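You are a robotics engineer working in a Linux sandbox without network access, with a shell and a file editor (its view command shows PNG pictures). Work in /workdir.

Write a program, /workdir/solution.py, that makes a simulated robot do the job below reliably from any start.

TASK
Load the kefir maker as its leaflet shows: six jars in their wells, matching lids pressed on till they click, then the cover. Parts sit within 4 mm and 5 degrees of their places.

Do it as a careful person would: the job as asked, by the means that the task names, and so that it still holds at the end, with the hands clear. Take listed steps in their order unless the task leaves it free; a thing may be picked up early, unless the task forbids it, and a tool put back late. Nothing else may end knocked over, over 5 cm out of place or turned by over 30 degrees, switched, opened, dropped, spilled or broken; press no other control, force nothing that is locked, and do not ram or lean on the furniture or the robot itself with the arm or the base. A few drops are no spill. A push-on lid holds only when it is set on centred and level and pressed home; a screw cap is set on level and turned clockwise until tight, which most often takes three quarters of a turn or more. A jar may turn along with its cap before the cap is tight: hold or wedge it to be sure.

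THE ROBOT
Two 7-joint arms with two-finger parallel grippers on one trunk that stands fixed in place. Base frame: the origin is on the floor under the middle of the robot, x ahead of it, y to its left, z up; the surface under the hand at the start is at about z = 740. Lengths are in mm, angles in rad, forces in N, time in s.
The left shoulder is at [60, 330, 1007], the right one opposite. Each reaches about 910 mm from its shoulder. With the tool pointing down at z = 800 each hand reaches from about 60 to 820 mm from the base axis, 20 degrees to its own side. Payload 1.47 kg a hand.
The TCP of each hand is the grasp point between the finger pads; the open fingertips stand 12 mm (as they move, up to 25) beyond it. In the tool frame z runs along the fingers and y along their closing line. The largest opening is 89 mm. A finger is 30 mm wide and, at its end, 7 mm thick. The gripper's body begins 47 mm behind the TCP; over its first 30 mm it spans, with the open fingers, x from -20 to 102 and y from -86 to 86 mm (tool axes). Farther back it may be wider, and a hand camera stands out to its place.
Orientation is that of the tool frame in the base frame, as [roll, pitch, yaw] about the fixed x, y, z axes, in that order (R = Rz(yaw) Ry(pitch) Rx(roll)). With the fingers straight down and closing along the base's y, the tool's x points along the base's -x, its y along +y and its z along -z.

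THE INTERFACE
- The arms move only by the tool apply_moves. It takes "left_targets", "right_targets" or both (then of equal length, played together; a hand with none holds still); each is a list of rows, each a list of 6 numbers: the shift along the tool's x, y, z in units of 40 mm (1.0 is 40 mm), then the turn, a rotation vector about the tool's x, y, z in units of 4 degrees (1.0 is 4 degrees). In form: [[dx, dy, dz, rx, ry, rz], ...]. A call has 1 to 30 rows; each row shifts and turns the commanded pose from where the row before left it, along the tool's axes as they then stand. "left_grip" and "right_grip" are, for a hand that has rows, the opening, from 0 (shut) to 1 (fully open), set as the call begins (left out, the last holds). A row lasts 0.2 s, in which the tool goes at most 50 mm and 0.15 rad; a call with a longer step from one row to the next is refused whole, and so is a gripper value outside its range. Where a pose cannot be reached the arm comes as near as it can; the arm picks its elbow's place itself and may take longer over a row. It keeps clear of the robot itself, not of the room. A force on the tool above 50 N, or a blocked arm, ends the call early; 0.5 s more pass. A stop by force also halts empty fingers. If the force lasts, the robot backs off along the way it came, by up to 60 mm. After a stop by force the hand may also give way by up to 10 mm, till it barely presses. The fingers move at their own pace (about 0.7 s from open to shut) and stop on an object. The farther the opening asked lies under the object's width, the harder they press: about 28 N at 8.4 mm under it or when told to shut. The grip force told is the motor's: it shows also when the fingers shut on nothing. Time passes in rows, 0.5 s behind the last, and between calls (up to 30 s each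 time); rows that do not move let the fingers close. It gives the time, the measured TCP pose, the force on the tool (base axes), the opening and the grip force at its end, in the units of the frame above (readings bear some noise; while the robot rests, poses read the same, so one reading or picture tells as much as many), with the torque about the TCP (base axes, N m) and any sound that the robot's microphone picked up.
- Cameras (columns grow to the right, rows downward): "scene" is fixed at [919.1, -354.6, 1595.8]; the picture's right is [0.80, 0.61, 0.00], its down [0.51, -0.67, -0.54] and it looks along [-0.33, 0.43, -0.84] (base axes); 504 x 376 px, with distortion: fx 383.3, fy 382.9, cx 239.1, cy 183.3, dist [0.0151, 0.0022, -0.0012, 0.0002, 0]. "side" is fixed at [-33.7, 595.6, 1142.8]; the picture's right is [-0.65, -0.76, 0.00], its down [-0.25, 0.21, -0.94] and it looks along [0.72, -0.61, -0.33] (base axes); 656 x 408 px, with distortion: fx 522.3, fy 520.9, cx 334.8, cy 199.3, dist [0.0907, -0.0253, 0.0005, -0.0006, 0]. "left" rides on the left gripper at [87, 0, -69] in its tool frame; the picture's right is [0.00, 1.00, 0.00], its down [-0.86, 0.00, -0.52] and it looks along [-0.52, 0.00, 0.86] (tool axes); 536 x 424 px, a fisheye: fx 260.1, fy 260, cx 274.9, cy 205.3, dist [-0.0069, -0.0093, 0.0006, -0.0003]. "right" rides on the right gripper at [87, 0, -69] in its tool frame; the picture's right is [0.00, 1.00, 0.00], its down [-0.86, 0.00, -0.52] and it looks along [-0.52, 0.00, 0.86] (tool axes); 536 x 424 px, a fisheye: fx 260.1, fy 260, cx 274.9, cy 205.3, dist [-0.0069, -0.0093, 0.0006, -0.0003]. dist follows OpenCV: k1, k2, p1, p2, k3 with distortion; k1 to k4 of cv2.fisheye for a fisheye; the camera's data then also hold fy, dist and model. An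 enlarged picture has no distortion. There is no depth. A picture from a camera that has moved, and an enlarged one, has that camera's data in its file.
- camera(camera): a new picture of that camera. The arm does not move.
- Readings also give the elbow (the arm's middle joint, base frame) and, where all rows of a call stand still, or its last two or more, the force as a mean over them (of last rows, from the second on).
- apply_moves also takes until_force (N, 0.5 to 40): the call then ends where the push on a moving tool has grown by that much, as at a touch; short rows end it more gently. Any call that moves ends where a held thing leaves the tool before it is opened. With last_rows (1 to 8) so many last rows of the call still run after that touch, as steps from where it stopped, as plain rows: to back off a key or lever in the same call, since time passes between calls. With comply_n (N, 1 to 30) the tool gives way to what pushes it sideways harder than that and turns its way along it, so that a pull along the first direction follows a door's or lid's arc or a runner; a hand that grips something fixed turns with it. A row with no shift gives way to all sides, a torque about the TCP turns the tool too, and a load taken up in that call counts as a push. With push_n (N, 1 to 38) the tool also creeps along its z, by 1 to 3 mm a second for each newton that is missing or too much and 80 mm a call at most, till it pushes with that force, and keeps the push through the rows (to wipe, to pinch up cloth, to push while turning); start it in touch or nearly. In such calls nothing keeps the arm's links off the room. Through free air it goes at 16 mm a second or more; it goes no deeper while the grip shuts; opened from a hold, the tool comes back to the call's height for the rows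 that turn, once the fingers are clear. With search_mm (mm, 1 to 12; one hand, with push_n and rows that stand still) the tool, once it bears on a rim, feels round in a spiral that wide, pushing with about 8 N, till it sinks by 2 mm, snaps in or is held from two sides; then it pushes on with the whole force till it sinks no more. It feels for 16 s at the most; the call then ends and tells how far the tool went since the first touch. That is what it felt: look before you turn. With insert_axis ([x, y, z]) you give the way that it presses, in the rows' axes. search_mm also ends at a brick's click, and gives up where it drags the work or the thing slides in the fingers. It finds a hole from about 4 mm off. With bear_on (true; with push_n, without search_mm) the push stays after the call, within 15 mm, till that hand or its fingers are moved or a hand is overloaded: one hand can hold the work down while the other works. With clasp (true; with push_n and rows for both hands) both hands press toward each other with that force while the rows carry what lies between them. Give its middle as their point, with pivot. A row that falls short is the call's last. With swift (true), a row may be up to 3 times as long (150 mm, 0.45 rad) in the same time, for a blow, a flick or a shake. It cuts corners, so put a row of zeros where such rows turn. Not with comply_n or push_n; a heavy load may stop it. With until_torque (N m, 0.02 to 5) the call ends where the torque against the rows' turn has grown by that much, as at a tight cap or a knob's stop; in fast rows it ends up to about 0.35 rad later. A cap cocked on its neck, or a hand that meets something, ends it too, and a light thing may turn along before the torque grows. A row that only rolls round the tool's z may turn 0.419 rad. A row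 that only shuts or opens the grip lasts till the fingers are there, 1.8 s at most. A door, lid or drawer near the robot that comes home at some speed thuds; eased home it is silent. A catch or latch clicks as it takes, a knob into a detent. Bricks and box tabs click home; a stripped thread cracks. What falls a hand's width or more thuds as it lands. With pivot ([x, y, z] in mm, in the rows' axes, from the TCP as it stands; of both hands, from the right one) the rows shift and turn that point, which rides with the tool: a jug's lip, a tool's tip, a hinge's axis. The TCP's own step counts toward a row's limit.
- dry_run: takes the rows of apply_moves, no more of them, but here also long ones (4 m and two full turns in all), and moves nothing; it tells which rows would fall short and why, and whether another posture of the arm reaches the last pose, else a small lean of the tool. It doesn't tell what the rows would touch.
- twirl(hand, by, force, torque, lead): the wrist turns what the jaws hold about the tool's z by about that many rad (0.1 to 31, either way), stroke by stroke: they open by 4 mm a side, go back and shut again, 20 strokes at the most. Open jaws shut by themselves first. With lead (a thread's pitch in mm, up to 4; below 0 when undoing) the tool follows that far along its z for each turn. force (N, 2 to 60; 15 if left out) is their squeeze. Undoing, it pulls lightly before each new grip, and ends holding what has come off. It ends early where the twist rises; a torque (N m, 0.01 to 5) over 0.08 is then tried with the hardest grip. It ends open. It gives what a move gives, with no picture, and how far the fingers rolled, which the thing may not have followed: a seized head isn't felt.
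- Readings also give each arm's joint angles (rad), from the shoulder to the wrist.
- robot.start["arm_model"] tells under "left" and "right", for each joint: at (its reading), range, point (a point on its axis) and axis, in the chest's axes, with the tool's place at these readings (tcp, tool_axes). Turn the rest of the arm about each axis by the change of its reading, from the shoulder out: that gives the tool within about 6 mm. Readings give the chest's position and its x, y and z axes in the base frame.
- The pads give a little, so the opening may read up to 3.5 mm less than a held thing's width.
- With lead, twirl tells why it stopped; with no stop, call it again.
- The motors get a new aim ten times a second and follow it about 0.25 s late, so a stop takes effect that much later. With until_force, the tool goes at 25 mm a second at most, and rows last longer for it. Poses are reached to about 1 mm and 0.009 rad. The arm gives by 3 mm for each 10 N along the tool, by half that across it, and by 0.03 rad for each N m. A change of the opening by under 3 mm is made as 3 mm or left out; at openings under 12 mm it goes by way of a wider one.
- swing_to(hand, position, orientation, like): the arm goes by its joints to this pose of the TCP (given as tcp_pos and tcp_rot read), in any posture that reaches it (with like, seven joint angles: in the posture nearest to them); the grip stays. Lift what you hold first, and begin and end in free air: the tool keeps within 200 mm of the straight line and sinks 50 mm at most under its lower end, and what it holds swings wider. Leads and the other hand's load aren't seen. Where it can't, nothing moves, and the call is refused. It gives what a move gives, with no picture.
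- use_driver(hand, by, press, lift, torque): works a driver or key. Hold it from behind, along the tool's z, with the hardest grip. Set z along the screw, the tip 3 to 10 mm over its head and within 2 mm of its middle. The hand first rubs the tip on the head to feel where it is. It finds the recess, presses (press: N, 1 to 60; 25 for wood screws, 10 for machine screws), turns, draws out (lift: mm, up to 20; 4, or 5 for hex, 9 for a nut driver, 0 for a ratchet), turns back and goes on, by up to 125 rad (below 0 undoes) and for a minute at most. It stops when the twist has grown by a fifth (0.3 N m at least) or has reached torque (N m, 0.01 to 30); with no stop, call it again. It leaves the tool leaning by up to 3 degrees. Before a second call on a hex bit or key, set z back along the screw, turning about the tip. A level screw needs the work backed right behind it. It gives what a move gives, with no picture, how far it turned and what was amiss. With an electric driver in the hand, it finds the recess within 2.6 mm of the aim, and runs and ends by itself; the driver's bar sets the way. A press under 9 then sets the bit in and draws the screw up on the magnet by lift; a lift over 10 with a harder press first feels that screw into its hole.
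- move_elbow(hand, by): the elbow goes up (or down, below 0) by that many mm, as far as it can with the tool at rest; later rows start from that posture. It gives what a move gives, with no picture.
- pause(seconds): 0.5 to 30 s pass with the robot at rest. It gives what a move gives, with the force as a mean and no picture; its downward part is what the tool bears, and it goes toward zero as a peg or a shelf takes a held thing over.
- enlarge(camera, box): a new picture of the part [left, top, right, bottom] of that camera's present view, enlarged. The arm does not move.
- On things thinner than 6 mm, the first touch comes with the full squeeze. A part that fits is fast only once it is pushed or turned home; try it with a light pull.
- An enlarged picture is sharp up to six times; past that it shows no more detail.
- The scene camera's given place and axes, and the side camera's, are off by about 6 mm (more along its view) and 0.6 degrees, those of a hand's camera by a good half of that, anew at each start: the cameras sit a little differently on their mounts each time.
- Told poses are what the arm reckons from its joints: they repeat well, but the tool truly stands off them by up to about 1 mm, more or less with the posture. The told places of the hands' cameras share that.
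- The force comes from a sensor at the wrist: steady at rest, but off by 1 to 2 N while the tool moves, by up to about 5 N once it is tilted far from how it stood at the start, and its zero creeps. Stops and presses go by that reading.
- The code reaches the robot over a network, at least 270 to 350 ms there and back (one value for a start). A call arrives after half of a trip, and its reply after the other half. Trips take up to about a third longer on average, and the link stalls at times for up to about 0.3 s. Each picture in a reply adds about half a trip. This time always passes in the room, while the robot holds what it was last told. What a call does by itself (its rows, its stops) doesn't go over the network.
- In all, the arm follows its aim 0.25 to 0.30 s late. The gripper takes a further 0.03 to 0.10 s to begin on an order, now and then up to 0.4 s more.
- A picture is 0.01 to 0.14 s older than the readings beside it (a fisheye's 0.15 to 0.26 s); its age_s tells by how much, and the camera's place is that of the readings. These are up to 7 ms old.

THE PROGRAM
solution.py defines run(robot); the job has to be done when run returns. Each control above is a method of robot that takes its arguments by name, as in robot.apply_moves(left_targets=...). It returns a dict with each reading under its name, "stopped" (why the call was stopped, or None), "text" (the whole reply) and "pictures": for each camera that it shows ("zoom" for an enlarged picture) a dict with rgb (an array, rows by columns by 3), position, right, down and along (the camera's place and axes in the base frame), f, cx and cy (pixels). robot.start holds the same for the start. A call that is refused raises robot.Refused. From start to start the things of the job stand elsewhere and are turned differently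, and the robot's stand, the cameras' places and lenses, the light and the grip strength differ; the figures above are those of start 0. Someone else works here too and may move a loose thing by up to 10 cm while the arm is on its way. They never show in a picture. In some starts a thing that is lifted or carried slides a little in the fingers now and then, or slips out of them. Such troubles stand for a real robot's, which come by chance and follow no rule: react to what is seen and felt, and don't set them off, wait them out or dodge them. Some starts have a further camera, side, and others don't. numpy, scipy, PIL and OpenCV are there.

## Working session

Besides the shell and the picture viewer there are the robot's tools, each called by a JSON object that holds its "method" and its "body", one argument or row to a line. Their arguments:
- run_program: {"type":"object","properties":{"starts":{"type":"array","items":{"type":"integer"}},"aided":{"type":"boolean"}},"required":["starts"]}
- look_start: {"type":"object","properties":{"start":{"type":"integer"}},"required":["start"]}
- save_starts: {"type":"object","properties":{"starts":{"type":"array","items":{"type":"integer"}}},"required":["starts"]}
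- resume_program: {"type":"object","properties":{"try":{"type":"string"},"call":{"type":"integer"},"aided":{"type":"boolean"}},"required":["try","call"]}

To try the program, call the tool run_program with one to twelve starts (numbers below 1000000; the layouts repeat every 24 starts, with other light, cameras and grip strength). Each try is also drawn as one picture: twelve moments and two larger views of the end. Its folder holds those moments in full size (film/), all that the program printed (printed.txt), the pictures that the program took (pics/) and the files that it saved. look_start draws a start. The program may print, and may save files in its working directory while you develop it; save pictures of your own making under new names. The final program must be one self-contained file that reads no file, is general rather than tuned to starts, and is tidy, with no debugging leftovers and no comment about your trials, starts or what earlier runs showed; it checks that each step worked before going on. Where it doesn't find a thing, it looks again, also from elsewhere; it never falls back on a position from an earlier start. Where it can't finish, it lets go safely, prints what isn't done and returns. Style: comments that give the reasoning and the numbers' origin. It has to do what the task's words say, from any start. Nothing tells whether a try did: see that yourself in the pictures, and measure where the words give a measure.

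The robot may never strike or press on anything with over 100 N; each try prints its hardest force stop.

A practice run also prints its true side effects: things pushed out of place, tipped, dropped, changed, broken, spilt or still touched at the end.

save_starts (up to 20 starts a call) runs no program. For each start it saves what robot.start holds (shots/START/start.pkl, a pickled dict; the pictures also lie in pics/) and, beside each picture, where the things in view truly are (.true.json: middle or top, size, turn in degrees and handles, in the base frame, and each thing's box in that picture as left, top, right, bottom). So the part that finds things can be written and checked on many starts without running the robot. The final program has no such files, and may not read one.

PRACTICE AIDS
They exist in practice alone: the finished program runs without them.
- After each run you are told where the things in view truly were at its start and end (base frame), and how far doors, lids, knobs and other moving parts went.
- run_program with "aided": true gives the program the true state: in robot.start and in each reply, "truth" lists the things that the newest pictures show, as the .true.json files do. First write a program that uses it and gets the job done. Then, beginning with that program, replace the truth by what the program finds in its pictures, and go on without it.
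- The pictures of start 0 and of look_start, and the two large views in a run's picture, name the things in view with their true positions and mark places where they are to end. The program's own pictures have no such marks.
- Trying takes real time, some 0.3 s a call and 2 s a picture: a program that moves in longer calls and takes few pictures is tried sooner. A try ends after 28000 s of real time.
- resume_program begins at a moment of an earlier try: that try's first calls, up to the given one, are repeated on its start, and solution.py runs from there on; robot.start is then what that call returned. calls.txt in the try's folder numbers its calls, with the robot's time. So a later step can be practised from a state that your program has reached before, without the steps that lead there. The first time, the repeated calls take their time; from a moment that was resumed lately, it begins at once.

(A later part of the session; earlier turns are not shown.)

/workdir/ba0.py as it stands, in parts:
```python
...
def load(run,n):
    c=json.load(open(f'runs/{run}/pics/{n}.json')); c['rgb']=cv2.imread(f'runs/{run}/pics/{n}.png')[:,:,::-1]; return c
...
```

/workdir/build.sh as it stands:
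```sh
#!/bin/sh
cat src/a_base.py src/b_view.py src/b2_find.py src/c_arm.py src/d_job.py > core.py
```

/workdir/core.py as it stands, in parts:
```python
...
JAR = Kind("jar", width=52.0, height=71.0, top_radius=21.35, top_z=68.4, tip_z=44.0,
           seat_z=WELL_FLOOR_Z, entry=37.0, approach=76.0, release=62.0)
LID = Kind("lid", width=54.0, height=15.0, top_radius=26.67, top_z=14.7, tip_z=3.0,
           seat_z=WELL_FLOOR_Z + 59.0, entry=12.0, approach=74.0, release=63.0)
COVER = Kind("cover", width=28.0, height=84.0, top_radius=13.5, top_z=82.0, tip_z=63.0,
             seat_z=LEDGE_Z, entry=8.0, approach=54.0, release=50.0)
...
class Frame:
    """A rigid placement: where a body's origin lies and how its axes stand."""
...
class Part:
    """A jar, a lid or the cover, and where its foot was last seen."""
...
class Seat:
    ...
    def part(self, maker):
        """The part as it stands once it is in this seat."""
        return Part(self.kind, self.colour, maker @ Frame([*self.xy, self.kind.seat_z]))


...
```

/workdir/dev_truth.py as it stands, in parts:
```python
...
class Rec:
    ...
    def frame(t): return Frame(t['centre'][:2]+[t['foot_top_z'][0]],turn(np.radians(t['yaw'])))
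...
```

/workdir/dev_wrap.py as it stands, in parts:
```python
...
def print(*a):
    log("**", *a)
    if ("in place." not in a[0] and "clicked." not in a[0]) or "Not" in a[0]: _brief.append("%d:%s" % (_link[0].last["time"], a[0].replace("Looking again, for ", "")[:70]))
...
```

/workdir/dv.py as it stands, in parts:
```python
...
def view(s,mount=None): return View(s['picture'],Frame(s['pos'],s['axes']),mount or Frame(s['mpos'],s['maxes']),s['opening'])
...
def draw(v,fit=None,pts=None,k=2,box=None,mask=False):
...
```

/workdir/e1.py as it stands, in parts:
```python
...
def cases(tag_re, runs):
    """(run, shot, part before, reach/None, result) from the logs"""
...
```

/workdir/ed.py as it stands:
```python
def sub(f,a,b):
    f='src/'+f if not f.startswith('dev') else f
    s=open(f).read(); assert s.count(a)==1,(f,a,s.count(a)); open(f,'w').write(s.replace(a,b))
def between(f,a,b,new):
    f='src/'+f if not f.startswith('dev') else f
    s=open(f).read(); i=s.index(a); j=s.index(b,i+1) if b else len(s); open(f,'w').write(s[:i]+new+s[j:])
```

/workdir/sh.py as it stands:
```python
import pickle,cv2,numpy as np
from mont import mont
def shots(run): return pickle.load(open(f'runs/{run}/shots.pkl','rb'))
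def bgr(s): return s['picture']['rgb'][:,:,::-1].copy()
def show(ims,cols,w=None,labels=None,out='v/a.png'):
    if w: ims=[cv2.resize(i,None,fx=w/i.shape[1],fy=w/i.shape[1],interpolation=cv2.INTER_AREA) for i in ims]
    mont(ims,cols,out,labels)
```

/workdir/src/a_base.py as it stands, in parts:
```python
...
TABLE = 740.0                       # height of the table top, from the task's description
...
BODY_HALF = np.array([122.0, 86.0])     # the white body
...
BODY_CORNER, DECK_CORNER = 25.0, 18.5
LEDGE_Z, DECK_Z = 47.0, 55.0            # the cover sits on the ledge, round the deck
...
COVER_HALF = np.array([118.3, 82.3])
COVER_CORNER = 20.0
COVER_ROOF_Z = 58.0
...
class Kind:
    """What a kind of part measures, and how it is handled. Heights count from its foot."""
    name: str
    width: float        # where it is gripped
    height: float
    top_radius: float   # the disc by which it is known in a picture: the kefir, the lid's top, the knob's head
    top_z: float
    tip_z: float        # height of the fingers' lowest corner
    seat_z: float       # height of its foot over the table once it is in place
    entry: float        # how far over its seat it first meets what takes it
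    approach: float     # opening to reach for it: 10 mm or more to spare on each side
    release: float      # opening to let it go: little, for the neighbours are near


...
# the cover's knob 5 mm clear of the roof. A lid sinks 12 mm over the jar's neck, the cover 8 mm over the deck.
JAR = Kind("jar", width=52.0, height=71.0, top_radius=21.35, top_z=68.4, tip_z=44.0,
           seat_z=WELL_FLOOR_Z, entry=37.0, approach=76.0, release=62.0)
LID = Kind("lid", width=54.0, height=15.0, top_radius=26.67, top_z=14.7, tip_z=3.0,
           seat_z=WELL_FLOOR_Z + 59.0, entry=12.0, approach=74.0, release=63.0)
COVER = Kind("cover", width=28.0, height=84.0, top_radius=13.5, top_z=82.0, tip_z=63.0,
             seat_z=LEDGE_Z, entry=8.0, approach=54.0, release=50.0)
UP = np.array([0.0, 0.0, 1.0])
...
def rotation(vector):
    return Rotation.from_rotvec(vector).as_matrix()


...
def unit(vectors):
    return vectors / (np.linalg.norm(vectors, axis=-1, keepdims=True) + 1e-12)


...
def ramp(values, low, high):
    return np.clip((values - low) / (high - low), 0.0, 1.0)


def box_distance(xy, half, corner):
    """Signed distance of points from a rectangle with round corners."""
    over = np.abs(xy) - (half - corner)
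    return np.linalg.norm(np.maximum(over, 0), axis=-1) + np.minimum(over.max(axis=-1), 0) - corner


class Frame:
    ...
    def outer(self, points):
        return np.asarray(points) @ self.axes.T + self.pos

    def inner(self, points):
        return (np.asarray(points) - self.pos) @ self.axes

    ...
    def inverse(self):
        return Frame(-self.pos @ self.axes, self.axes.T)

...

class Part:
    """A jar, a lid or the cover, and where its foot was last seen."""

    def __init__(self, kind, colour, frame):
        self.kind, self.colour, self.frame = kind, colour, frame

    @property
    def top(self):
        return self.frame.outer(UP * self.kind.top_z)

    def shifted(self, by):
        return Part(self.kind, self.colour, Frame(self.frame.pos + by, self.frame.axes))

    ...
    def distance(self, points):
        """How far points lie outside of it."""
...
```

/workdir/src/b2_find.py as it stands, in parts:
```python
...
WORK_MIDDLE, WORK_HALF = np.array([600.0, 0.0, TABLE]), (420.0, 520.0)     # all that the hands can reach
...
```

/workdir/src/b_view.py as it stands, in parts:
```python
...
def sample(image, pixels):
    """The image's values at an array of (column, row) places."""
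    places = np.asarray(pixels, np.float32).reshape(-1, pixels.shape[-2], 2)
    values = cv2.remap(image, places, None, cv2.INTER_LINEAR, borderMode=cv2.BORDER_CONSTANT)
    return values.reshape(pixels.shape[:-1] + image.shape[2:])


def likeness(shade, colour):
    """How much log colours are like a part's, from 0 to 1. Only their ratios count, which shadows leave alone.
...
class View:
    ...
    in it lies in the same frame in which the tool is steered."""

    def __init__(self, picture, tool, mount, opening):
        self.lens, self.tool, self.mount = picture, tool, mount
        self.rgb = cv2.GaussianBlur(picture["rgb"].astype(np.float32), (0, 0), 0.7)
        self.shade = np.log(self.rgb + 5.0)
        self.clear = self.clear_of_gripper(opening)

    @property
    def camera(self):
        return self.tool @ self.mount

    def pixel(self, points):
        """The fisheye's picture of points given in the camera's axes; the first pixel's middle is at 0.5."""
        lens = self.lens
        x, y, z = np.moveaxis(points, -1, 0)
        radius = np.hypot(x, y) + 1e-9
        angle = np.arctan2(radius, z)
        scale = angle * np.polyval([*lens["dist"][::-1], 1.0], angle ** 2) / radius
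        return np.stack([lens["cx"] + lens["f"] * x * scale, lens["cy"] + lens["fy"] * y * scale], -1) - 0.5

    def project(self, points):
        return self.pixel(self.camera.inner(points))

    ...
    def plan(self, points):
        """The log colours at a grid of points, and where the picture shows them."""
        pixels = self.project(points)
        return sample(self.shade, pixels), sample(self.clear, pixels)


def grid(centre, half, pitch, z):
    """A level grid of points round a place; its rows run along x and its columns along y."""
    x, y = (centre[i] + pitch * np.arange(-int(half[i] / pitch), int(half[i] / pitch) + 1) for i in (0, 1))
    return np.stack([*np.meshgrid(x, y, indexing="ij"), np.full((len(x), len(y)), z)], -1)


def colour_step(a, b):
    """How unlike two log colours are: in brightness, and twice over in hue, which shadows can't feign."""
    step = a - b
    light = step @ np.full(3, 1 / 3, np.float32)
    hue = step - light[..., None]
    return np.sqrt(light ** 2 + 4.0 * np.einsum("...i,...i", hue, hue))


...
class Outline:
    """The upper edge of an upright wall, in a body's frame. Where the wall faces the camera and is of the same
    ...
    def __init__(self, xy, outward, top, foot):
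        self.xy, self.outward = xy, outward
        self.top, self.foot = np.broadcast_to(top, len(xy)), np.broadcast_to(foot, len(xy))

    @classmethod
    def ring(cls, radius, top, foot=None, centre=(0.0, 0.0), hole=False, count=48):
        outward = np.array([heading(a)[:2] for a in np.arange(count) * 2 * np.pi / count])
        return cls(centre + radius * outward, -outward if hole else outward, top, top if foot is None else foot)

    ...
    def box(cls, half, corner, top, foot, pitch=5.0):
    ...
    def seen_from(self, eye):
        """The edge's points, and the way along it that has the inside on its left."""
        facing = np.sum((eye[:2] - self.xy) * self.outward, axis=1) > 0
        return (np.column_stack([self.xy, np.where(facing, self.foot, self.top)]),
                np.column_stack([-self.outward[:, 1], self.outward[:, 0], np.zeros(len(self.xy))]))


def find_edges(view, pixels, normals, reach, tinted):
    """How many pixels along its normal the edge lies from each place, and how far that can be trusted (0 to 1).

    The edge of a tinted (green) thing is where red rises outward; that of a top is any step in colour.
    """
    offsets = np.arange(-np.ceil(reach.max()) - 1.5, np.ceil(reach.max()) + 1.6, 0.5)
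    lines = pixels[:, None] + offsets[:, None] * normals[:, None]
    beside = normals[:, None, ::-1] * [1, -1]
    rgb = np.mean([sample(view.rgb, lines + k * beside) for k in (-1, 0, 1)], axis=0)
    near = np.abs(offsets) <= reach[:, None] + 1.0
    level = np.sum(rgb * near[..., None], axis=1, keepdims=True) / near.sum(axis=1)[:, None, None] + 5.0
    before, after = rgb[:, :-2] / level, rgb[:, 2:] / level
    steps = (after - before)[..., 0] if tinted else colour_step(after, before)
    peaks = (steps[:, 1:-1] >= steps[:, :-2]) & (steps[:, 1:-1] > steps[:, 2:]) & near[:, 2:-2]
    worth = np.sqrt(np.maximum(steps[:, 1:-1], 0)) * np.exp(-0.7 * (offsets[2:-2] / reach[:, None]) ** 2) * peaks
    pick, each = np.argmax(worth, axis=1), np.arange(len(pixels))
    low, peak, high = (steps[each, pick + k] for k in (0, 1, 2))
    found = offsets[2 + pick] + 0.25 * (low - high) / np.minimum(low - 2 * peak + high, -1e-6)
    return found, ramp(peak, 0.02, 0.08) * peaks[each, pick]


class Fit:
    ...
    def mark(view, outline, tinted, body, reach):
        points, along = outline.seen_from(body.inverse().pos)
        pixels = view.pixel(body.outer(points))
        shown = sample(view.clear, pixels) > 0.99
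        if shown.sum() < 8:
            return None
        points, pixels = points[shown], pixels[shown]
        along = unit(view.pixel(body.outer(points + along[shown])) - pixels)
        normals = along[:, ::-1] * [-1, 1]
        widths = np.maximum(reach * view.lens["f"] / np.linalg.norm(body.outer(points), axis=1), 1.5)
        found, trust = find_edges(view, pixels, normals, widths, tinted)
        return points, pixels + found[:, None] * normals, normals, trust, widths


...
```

```bash
cd /workdir; cat > dc.py <<'E'
from dv import *
import glob,pickle
KIND={'jar':JAR,'lid':LID,'cover':COVER}
def all_cases(pat='runs/01[567]*'):
    for d in sorted(glob.glob(pat)):
        try: C=pickle.load(open(d+'/cases.pkl','rb'))
        except FileNotFoundError: continue
        S=shots(d[5:])
        for c in C:
            if not c['truth'] or c['truth']['centre'][2]<700: continue
            c['run']=d[5:]; c['S']=S[c['shots'][0]:c['shots'][1]]; c['K']=KIND[c['kind']]
            c['maker']=Frame(*c['maker']); c['known']=[Part(KIND[k],col,Frame(p,a)) for k,col,p,a in c['known']]
            yield c
E
python3 - <<'E'
from dc import *
ims=[];lab=[]
for n,c in enumerate(all_cases()):
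    t=c['truth']; print(n,c['run'][4:],c['colour'],c['kind'],t['centre'],t['tilt'],t['yaw'],len(c['S']))
    if c['kind']=='jar' and t['tilt']>10 and n in (0,2,4,6,12) or c['kind']=='lid' and n in (15,16,17,18,21,22):
        for s in (c['S'][-4],c['S'][-2],c['S'][-1]):
            v=view(s); ims.append(draw(v,k=2,box=(v.project(np.array(t['centre'])),62))); lab.append(str(n))
show(ims,6,labels=lab)
E
```

```text
0 start26 pink jar [684.0, -257.0, 766.0] 90 -155.0 11
1 start26 white jar [527.0, -93.0, 830.0] 0 -100.0 11
2 start26 white jar [816.0, -82.0, 766.0] 90 160.0 11
3 start26 yellow jar [518.0, -148.0, 830.0] 0 68.0 11
4 start26 yellow jar [637.0, -309.0, 766.0] 90 -141.0 11
5 start29 pink jar [604.0, -176.0, 830.0] 0 63.0 11
6 start29 white jar [754.0, -212.0, 766.0] 90 87.0 11
7 start29 white jar [510.0, -143.0, 830.0] 0 -35.0 11
8 start29 yellow jar [516.0, -219.0, 830.0] 0 101.0 11
9 start29 yellow jar [635.0, -122.0, 830.0] 0 -74.0 11
10 start33 pink jar [472.0, -189.0, 766.0] 90 93.0 11
11 start33 pink jar [733.0, -144.0, 766.0] 90 60.0 11
12 start33 white jar [501.0, -43.0, 830.0] 0 -88.0 11
13 start33 yellow jar [504.0, -91.0, 793.0] 0 -65.0 11
14 start33 yellow jar [308.0, 30.0, 766.0] 90 -123.0 11
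15 start25 pink lid [477.0, 203.0, 747.0] 180 92.0 11
16 start25 pink lid [491.0, 84.0, 819.0] 135 -26.0 11
17 start25 yellow lid [416.0, 45.0, 820.0] 132 -35.0 11
18 start25 yellow lid [353.0, 214.0, 747.0] 180 57.0 11
19 start28 pink lid [513.0, 13.0, 820.0] 51 70.0 11
20 start28 pink lid [573.0, 141.0, 747.0] 180 -88.0 11
21 start31 pink lid [752.0, -201.0, 747.0] 180 21.0 11
22 start27 green cover [467.0, -39.0, 834.0] 3 -175.0 11
23 start30 green cover [813.0, 193.0, 804.0] 17 -88.0 11
24 start32 green cover [639.0, 14.0, 821.0] 35 -70.0 11
25 start34 green cover [592.0, 20.0, 830.0] 21 -87.0 11
```

View /workdir/v/a.png

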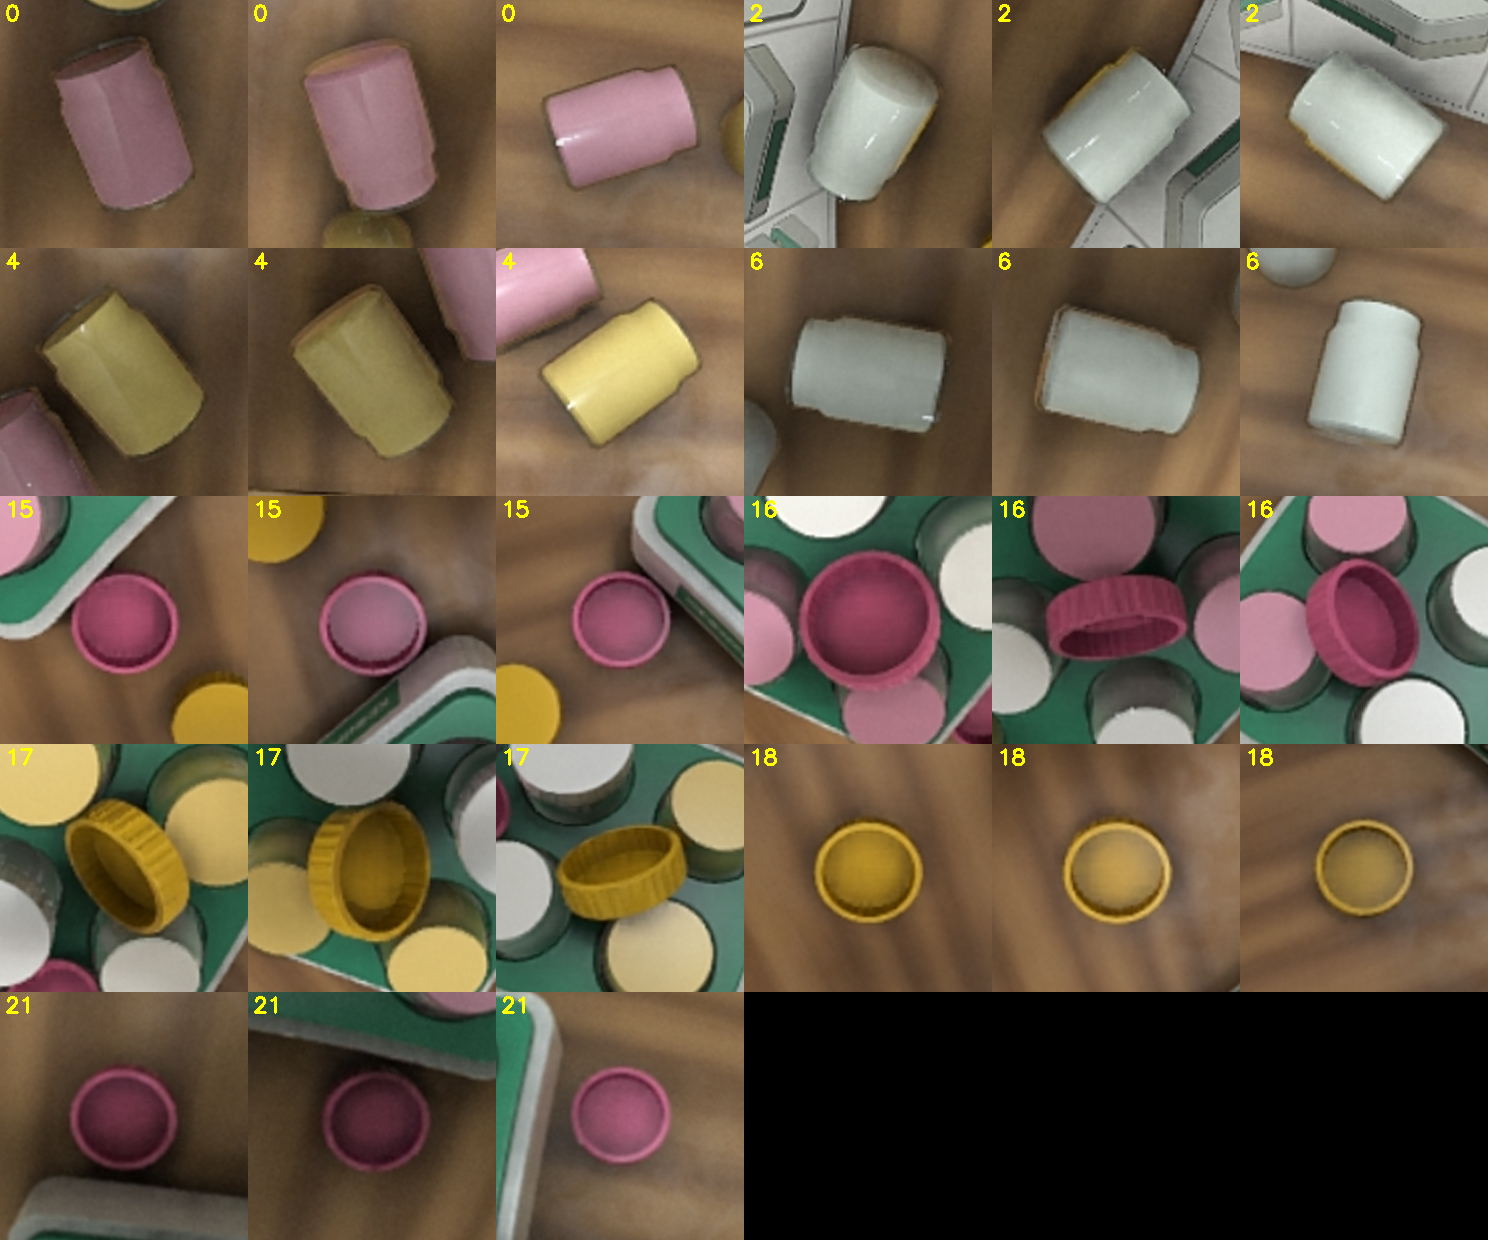

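```bash
cd /workdir; python3 - <<'E'
from dc import *
ims=[];lab=[]
for n,c in enumerate(all_cases()):
    t=c['truth']
    if c['kind']=='cover':
        for s in (c['S'][0],c['S'][3],c['S'][-4],c['S'][-1]):
            v=view(s); ims.append(draw(v,k=1,box=(v.project(np.array(t['centre'])),190))); lab.append(str(n))
show(ims,4,labels=lab)
E
```

```text
(no output)
```

View /workdir/v/a.png

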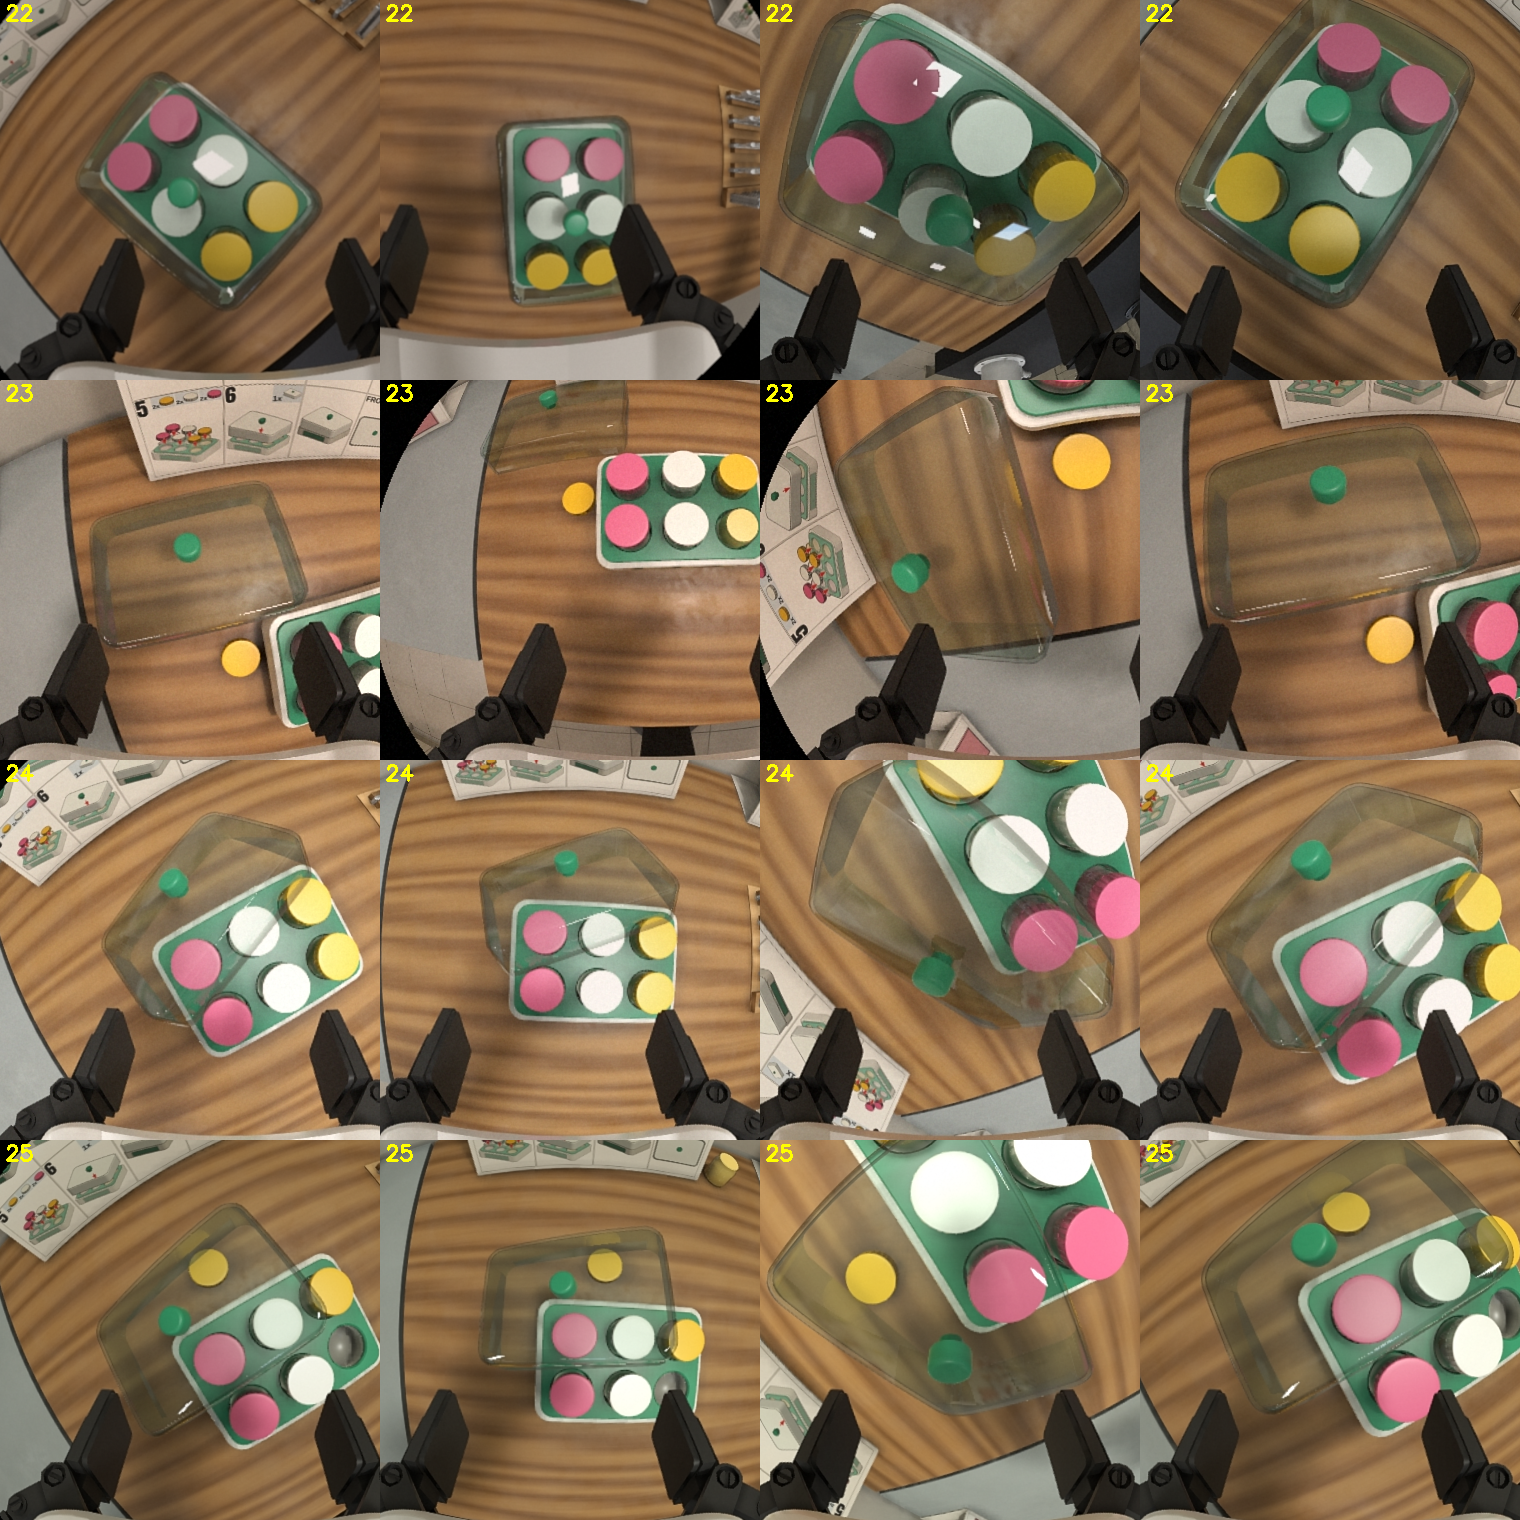

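```bash
cd /workdir; cat > src/b3_stray.py <<'E'


# ------------------------------------------------------------------------------------------ finding fallen parts

class Silhouette:
    """The contour of an upright wall with a flat top and foot, for a body that may lie any way up.

    `taper` shrinks the top; `sides` are (radius, height) on a round wall.
    """

    def __init__(self, outline, taper=1.0, sides=(), tinted=False):
        self.outline, self.taper, self.tinted = outline, taper, tinted
        self.sides = np.array([(way * radius, z) for way in (-1, 1) for radius, z in sides]).reshape(-1, 2)

    def seen_from(self, eyes):
        """For each eye (in the body's frame): points on the contour, and the way outward across it."""
        edge, eyes = self.outline, eyes[:, None]
        above = eyes[..., 2] > (edge.top + edge.foot) / 2
        upper = above != (np.sum((eyes[..., :2] - edge.xy) * edge.outward, axis=-1) > 0)
        rim = np.dstack([edge.xy * np.where(upper, self.taper, 1.0)[..., None], np.where(upper, edge.top, edge.foot)])
        across = unit(np.cross(edge.along, eyes - rim)) * np.where(above, 1.0, -1.0)[..., None]
        side, radius, z = unit(np.cross(UP, eyes)), self.sides[:, :1], self.sides[:, 1:]
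        return np.hstack([rim, side * radius + UP * z]), np.hstack([across, side * np.sign(radius)])

    def scores(self, views, colour, feet, axes, gap):
        """How well the views show it in each of many poses: its colour within, an edge and another colour beyond."""
        total, count = 0.0, 0.0
        for view in views:
            camera = view.camera
            eyes = np.einsum("ni,nij->nj", camera.pos - feet, axes)
            points, outward = self.seen_from(eyes)
            to_camera = np.swapaxes(axes, 1, 2) @ camera.axes
            pixels = [view.pixel((points + way * gap * outward - eyes[:, None]) @ to_camera) for way in (-1, 1)]
            inside, outside = (sample(view.shade, places) for places in pixels)
            if self.tinted:
                worth = ramp((outside - inside)[..., 0], 0.03, 0.2)
            else:
                edge = ramp(colour_step(inside, outside), 0.05, 0.35)
                worth = likeness(inside, colour) * (0.6 * edge + 0.4 - 0.4 * likeness(outside, colour))
            shown = sample(view.clear, pixels[1])
            total, count = total + np.mean(worth * shown, axis=1), count + np.mean(shown, axis=1)
        return total / np.maximum(count, 2.0)


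# What shows of a jar is the kefir in it, narrower in the neck. The cover is first sought by its knob alone.
SILHOUETTES = {
    JAR: [Silhouette(Outline.ring(24.3, JAR.top_z, 3.0, count=16), JAR.top_radius / 24.3,
                     [(24.3, 7.0), (24.3, 12.0), (24.3, 30.0), (24.3, 48.0), (21.35, 60.0), (21.35, 65.0)])],
    LID: [Silhouette(Outline.ring(LID.width / 2, LID.top_z, 0.0, count=20), sides=[(27.0, 3.0), (27.0, 12.0)])],
    COVER: [Silhouette(Outline.ring(COVER.top_radius, COVER.top_z, 70.0, count=12)),
            Silhouette(Outline.box(COVER_HALF, COVER_CORNER, COVER_ROOF_Z - 3.0, 0.0, pitch=20.0), tinted=True)]}


def settle(views, kind, colour, shapes, grips, stages):
    """The best pose of a part that is near one of some places, and its score.

    Each guess climbs by random steps; the better ones go on to finer stages, given as (edge gap in mm, guesses).
    """
    random = np.random.default_rng(0)
    axes = Rotation.random(len(grips), random).as_matrix()
    if kind is COVER:       # it is too flat and wide to turn over
        axes = rotation(0.3 * random.normal(size=grips.shape) * [1, 1, 0]) @ rotation(np.outer(random.random(len(grips)), UP * np.pi))

    def rate(grips, axes, gap):
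        feet = grips - kind.grip_z * axes[:, :, 2]
        return np.mean([shape.scores(views, colour, feet, axes, gap) for shape in shapes], axis=0)

    for gap, count in stages:
        scores = rate(grips, axes, gap)
        keep = np.argsort(-scores)[:count]
        grips, axes, scores = grips[keep], axes[keep], scores[keep]
        for _ in range(25):
            size = gap * random.random((len(grips), 1))
            new_grips = grips + size * random.normal(size=grips.shape)
            new_axes = rotation(size * (0.02 if kind is COVER else 0.05) * random.normal(size=grips.shape)) @ axes
            new_scores = rate(new_grips, new_axes, gap)
            up = new_scores > scores
            grips[up], axes[up], scores[up] = new_grips[up], new_axes[up], new_scores[up]
    i = np.argmax(scores)
    return Part(kind, colour, Frame(grips[i] - kind.grip_z * axes[i, :, 2], axes[i])), scores[i]


def spot_stray(views, kind, colour, maker, known):
    """A part that lies anyhow and anywhere, roughly: among the places that have its colour from all sides."""
    points = np.vstack([grid(WORK_MIDDLE, WORK_HALF, 6.0, TABLE + z) for z in np.arange(8.0, 160.0, 8.0)])
    plans = [view.plan(points) for view in views]
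    seen = sum(clear for _, clear in plans)
    like = sum(likeness(shade, colour) * clear for shade, clear in plans) / np.maximum(seen, 2.0)
    points = points[like > 0.65]
    points = points[np.min([maker_distance(maker, points)] + [part.distance(points) for part in known], axis=0) > 3.0]
    if not len(points):
        return None, 0.0
    grips = np.random.default_rng(0).choice(points, 12000)
    return settle(views, kind, colour, SILHOUETTES[kind][:1], grips, [(5.0, 400), (3.0, 100), (2.0, 30)])


def measure_stray(views, part):
    """Its pose from near views."""
    grips = part.grip + 5.0 * np.random.default_rng(0).normal(size=(4000, 3))
    return settle(views, part.kind, part.colour, SILHOUETTES[part.kind], grips, [(4.0, 300), (2.5, 150), (1.5, 60), (1.2, 30)])
E
python3 - <<'E'
from ed import *
f='a_base.py'
sub(f,'''    tip_z: float        # height''','''    grip_z: float       # the spot on its axis by which it is taken if it has fallen
    tip_z: float        # height''')
sub(f,"top_z=68.4, tip_z","top_z=68.4, grip_z=40.0, tip_z")
sub(f,"top_z=14.7, tip_z","top_z=14.7, grip_z=7.5, tip_z")
sub(f,"top_z=82.0, tip_z","top_z=82.0, grip_z=76.0, tip_z")
sub(f,'''    def shifted(self, by):''','''    @property
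    def grip(self):
        return self.frame.outer(UP * self.kind.grip_z)

    def shifted(self, by):''')
sub(f,'''class Part:''','''def maker_distance(maker, points):
    """How far points lie outside of the maker."""
    local = maker.inner(points)
    return np.maximum(box_distance(local[..., :2], BODY_HALF, BODY_CORNER), local[..., 2] - DECK_Z)


class Part:''')
f='b_view.py'
sub(f,'''        self.xy, self.outward = xy, outward
''','''        self.xy, self.outward = xy, outward
        self.along = np.column_stack([-outward[:, 1], outward[:, 0], np.zeros(len(xy))])    # inside on its left
''')
between(f,'''        """The edge's points, and the way along''','''

def find_edges''','''        facing = np.sum((eye[:2] - self.xy) * self.outward, axis=1) > 0
        return np.column_stack([self.xy, np.where(facing, self.foot, self.top)])
''')
sub(f,"points, along = outline.seen_from(body.inverse().pos)","points = outline.seen_from(body.inverse().pos)")
sub(f,"points + along[shown]","points + outline.along[shown]")
E
sed -i 's#src/b2_find.py#src/b2_find.py src/b3_stray.py#' build.sh; sh build.sh
cat > e4.py <<'E'
from dc import *
import sys
ims=[];lab=[]
sel=[int(a) for a in sys.argv[1:]]
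for n,c in enumerate(all_cases()):
    if sel and n not in sel: continue
    t=c['truth']; K=c['K']; V=[view(s) for s in c['S']]; cen=np.array(t['centre'])
    known=c['known']+[Part(K,'x',Frame(o-UP*K.height/2)) for o in c['others']]
    t0=time.time(); p,s=spot_stray(V[1:7],K,c['colour'],c['maker'],known); t1=time.time()
    mid=lambda p:p.frame.outer(UP*K.height/2)
    if p is None: print(n,'none'); continue
    e1=mid(p)-cen
    if np.linalg.norm(e1)>30 and K is not COVER: p=Part(K,c['colour'],Frame(cen-UP*K.grip_z))
    q,s2=measure_stray(V[7:],p)
    print(n,c['colour'],c['kind'],t['tilt'],'| spot %.2f'%s,e1.round(0),'| near %.2f'%s2,(mid(q)-cen).round(1),'lean %.0f'%np.degrees(q.frame.lean),'| %.1f %.1f s'%(t1-t0,time.time()-t1))
    v=V[-1]; eye=q.frame.inner(v.camera.pos)[None]
    pts=np.vstack([q.frame.outer(sh.seen_from(eye)[0][0]) for sh in SILHOUETTES[K]]+[q.top])
    ims.append(cv2.resize(draw(v,pts=pts,k=2,box=(v.project(cen),62 if K is not COVER else 190)),(248,248),interpolation=cv2.INTER_AREA)); lab.append(str(n))
show(ims,6,labels=lab)
E
python3 e4.py
```

```text
0 pink jar 90 | spot 0.85 [ 1. -1.  1.] | near 0.78 [ 0.6 -0.5 -0.8] lean 90 | 0.8 0.4 s
1 white jar 0 | spot 0.72 [ 0. -0. -2.] | near 0.59 [1.7 0.4 1.6] lean 2 | 0.9 0.4 s
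2 white jar 90 | spot 0.57 [-0.  1.  5.] | near 0.61 [ 0.2 -0.7  3.8] lean 92 | 0.9 0.4 s
3 yellow jar 0 | spot 0.73 [-0. -1.  3.] | near 0.70 [0.6 0.1 2.3] lean 1 | 0.8 0.4 s
4 yellow jar 90 | spot 0.72 [0. 1. 4.] | near 0.80 [ 1.1 -0.7  1.2] lean 90 | 0.8 0.4 s
5 pink jar 0 | spot 0.66 [ 1. -4.  2.] | near 0.61 [ 1.  -0.7  1.5] lean 1 | 0.8 0.4 s
6 white jar 90 | spot 0.73 [-0.  0.  4.] | near 0.79 [ 1.  -0.2  1. ] lean 91 | 0.9 0.4 s
7 white jar 0 | spot 0.52 [ 404. -373.  -78.] | near 0.67 [ 0.5 -0.5  1.2] lean 1 | 0.9 0.4 s
8 yellow jar 0 | spot 0.72 [-1. -1.  0.] | near 0.71 [ 0.2 -0.4  2. ] lean 1 | 0.8 0.4 s
9 yellow jar 0 | spot 0.80 [ 1. -2.  4.] | near 0.75 [ 0.9 -0.6  1.6] lean 2 | 0.8 0.4 s
10 pink jar 90 | spot 0.67 [-0. -1.  3.] | near 0.68 [ 0.4 -0.5 -0.1] lean 90 | 0.8 0.4 s
11 pink jar 90 | spot 0.76 [-1. -0.  3.] | near 0.82 [ 0.5 -0.3 -0.5] lean 91 | 0.8 0.4 s
12 white jar 0 | spot 0.71 [-1.  0.  3.] | near 0.63 [0.6 0.8 1.4] lean 2 | 0.9 0.4 s
13 yellow jar 0 | spot 0.61 [-2. -3.  4.] | near 0.65 [ 0.4 -1.3  2.1] lean 2 | 0.9 0.4 s
14 yellow jar 90 | spot 0.76 [ 1. -1.  2.] | near 0.77 [ 0.  -0.2  0.6] lean 92 | 0.8 0.4 s
15 pink lid 180 | spot 0.83 [ 63. 121.   5.] | near 0.79 [-0.4  0.6  5.1] lean 13 | 0.8 0.3 s
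16 pink lid 135 | spot 0.80 [-2.  0.  0.] | near 0.86 [-0.8 -0.2  0. ] lean 137 | 0.8 0.4 s
17 yellow lid 132 | spot 0.86 [ 30. 229. -67.] | near 0.84 [0.4 0.2 2.1] lean 46 | 0.8 0.4 s
18 yellow lid 180 | spot 0.88 [1. 0. 6.] | near 0.93 [-0.   0.2  3.4] lean 172 | 0.8 0.4 s
19 pink lid 51 | spot 0.96 [-0.  0.  2.] | near 0.96 [-0.1 -0.   0.1] lean 49 | 0.8 0.4 s
20 pink lid 180 | spot 0.92 [ -62. -128.   74.] | near 0.80 [0.5 0.3 5.2] lean 169 | 0.8 0.3 s
21 pink lid 180 | spot 0.84 [-267.  455.    2.] | near 0.81 [-0.2  0.6  7.5] lean 16 | 0.8 0.3 s
22 green cover 3 | spot 0.90 [-2. -0. -1.] | near 0.83 [-0.9  0.9 -0.1] lean 3 | 0.5 0.9 s
23 green cover 17 | spot 0.95 [14.  6. -2.] | near 0.79 [-0.1 -0.2 -0.9] lean 16 | 0.5 0.8 s
24 green cover 35 | spot 0.92 [14.  2. -9.] | near 0.78 [ 0.2 -0.  -1.1] lean 34 | 0.5 0.9 s
25 green cover 21 | spot 0.93 [-3.  5. -1.] | near 0.76 [-0.8 -0.7 -0.6] lean 20 | 0.5 0.9 s
```

```bash
cd /workdir; ls; cat build.sh; wc -l src/*.py; cat ed.py; cat lg.sh
```

```text
ba0.py
build.sh
col.py
core.py
dc.py
dev_drop.py
dev_survey.py
dev_truth.py
dev_wrap.py
dev_x.py
dv.py
e1.py
e2.py
e3.py
e4.py
ed.py
exp1.py
exp2.py
exp3.py
exp4.py
exp5.py
lg.sh
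lib0.py
mont.py
pics
runs
sh.py
shots
solution.py
src
src_v1
start0
t1.py
t2.py
t3.py
t4.py
t5.py
t6.py
t7.py
t8.py
t9.py
tr.py
v
#!/bin/sh
cat src/a_base.py src/b_view.py src/b2_find.py src/b3_stray.py src/c_arm.py src/d_job.py > core.py
  181 src/a_base.py
  174 src/b2_find.py
  100 src/b3_stray.py
  293 src/b_view.py
  215 src/c_arm.py
  405 src/d_job.py
 1368 total
def sub(f,a,b):
    f='src/'+f if not f.startswith('dev') else f
    s=open(f).read(); assert s.count(a)==1,(f,a,s.count(a)); open(f,'w').write(s.replace(a,b))
def between(f,a,b,new):
    f='src/'+f if not f.startswith('dev') else f
    s=open(f).read(); i=s.index(a); j=s.index(b,i+1) if b else len(s); open(f,'w').write(s[:i]+new+s[j:])
#!/bin/sh
# lg.sh run from to
awk -v a=$2 -v b=$3 '$1>=a && $1<=b' runs/$1/log.txt | sed 's/stopped in row.*as much as was asked.*/TOUCH/; s/  */ /g; s/until_force/uf/' | cut -c1-${4:-220}
```

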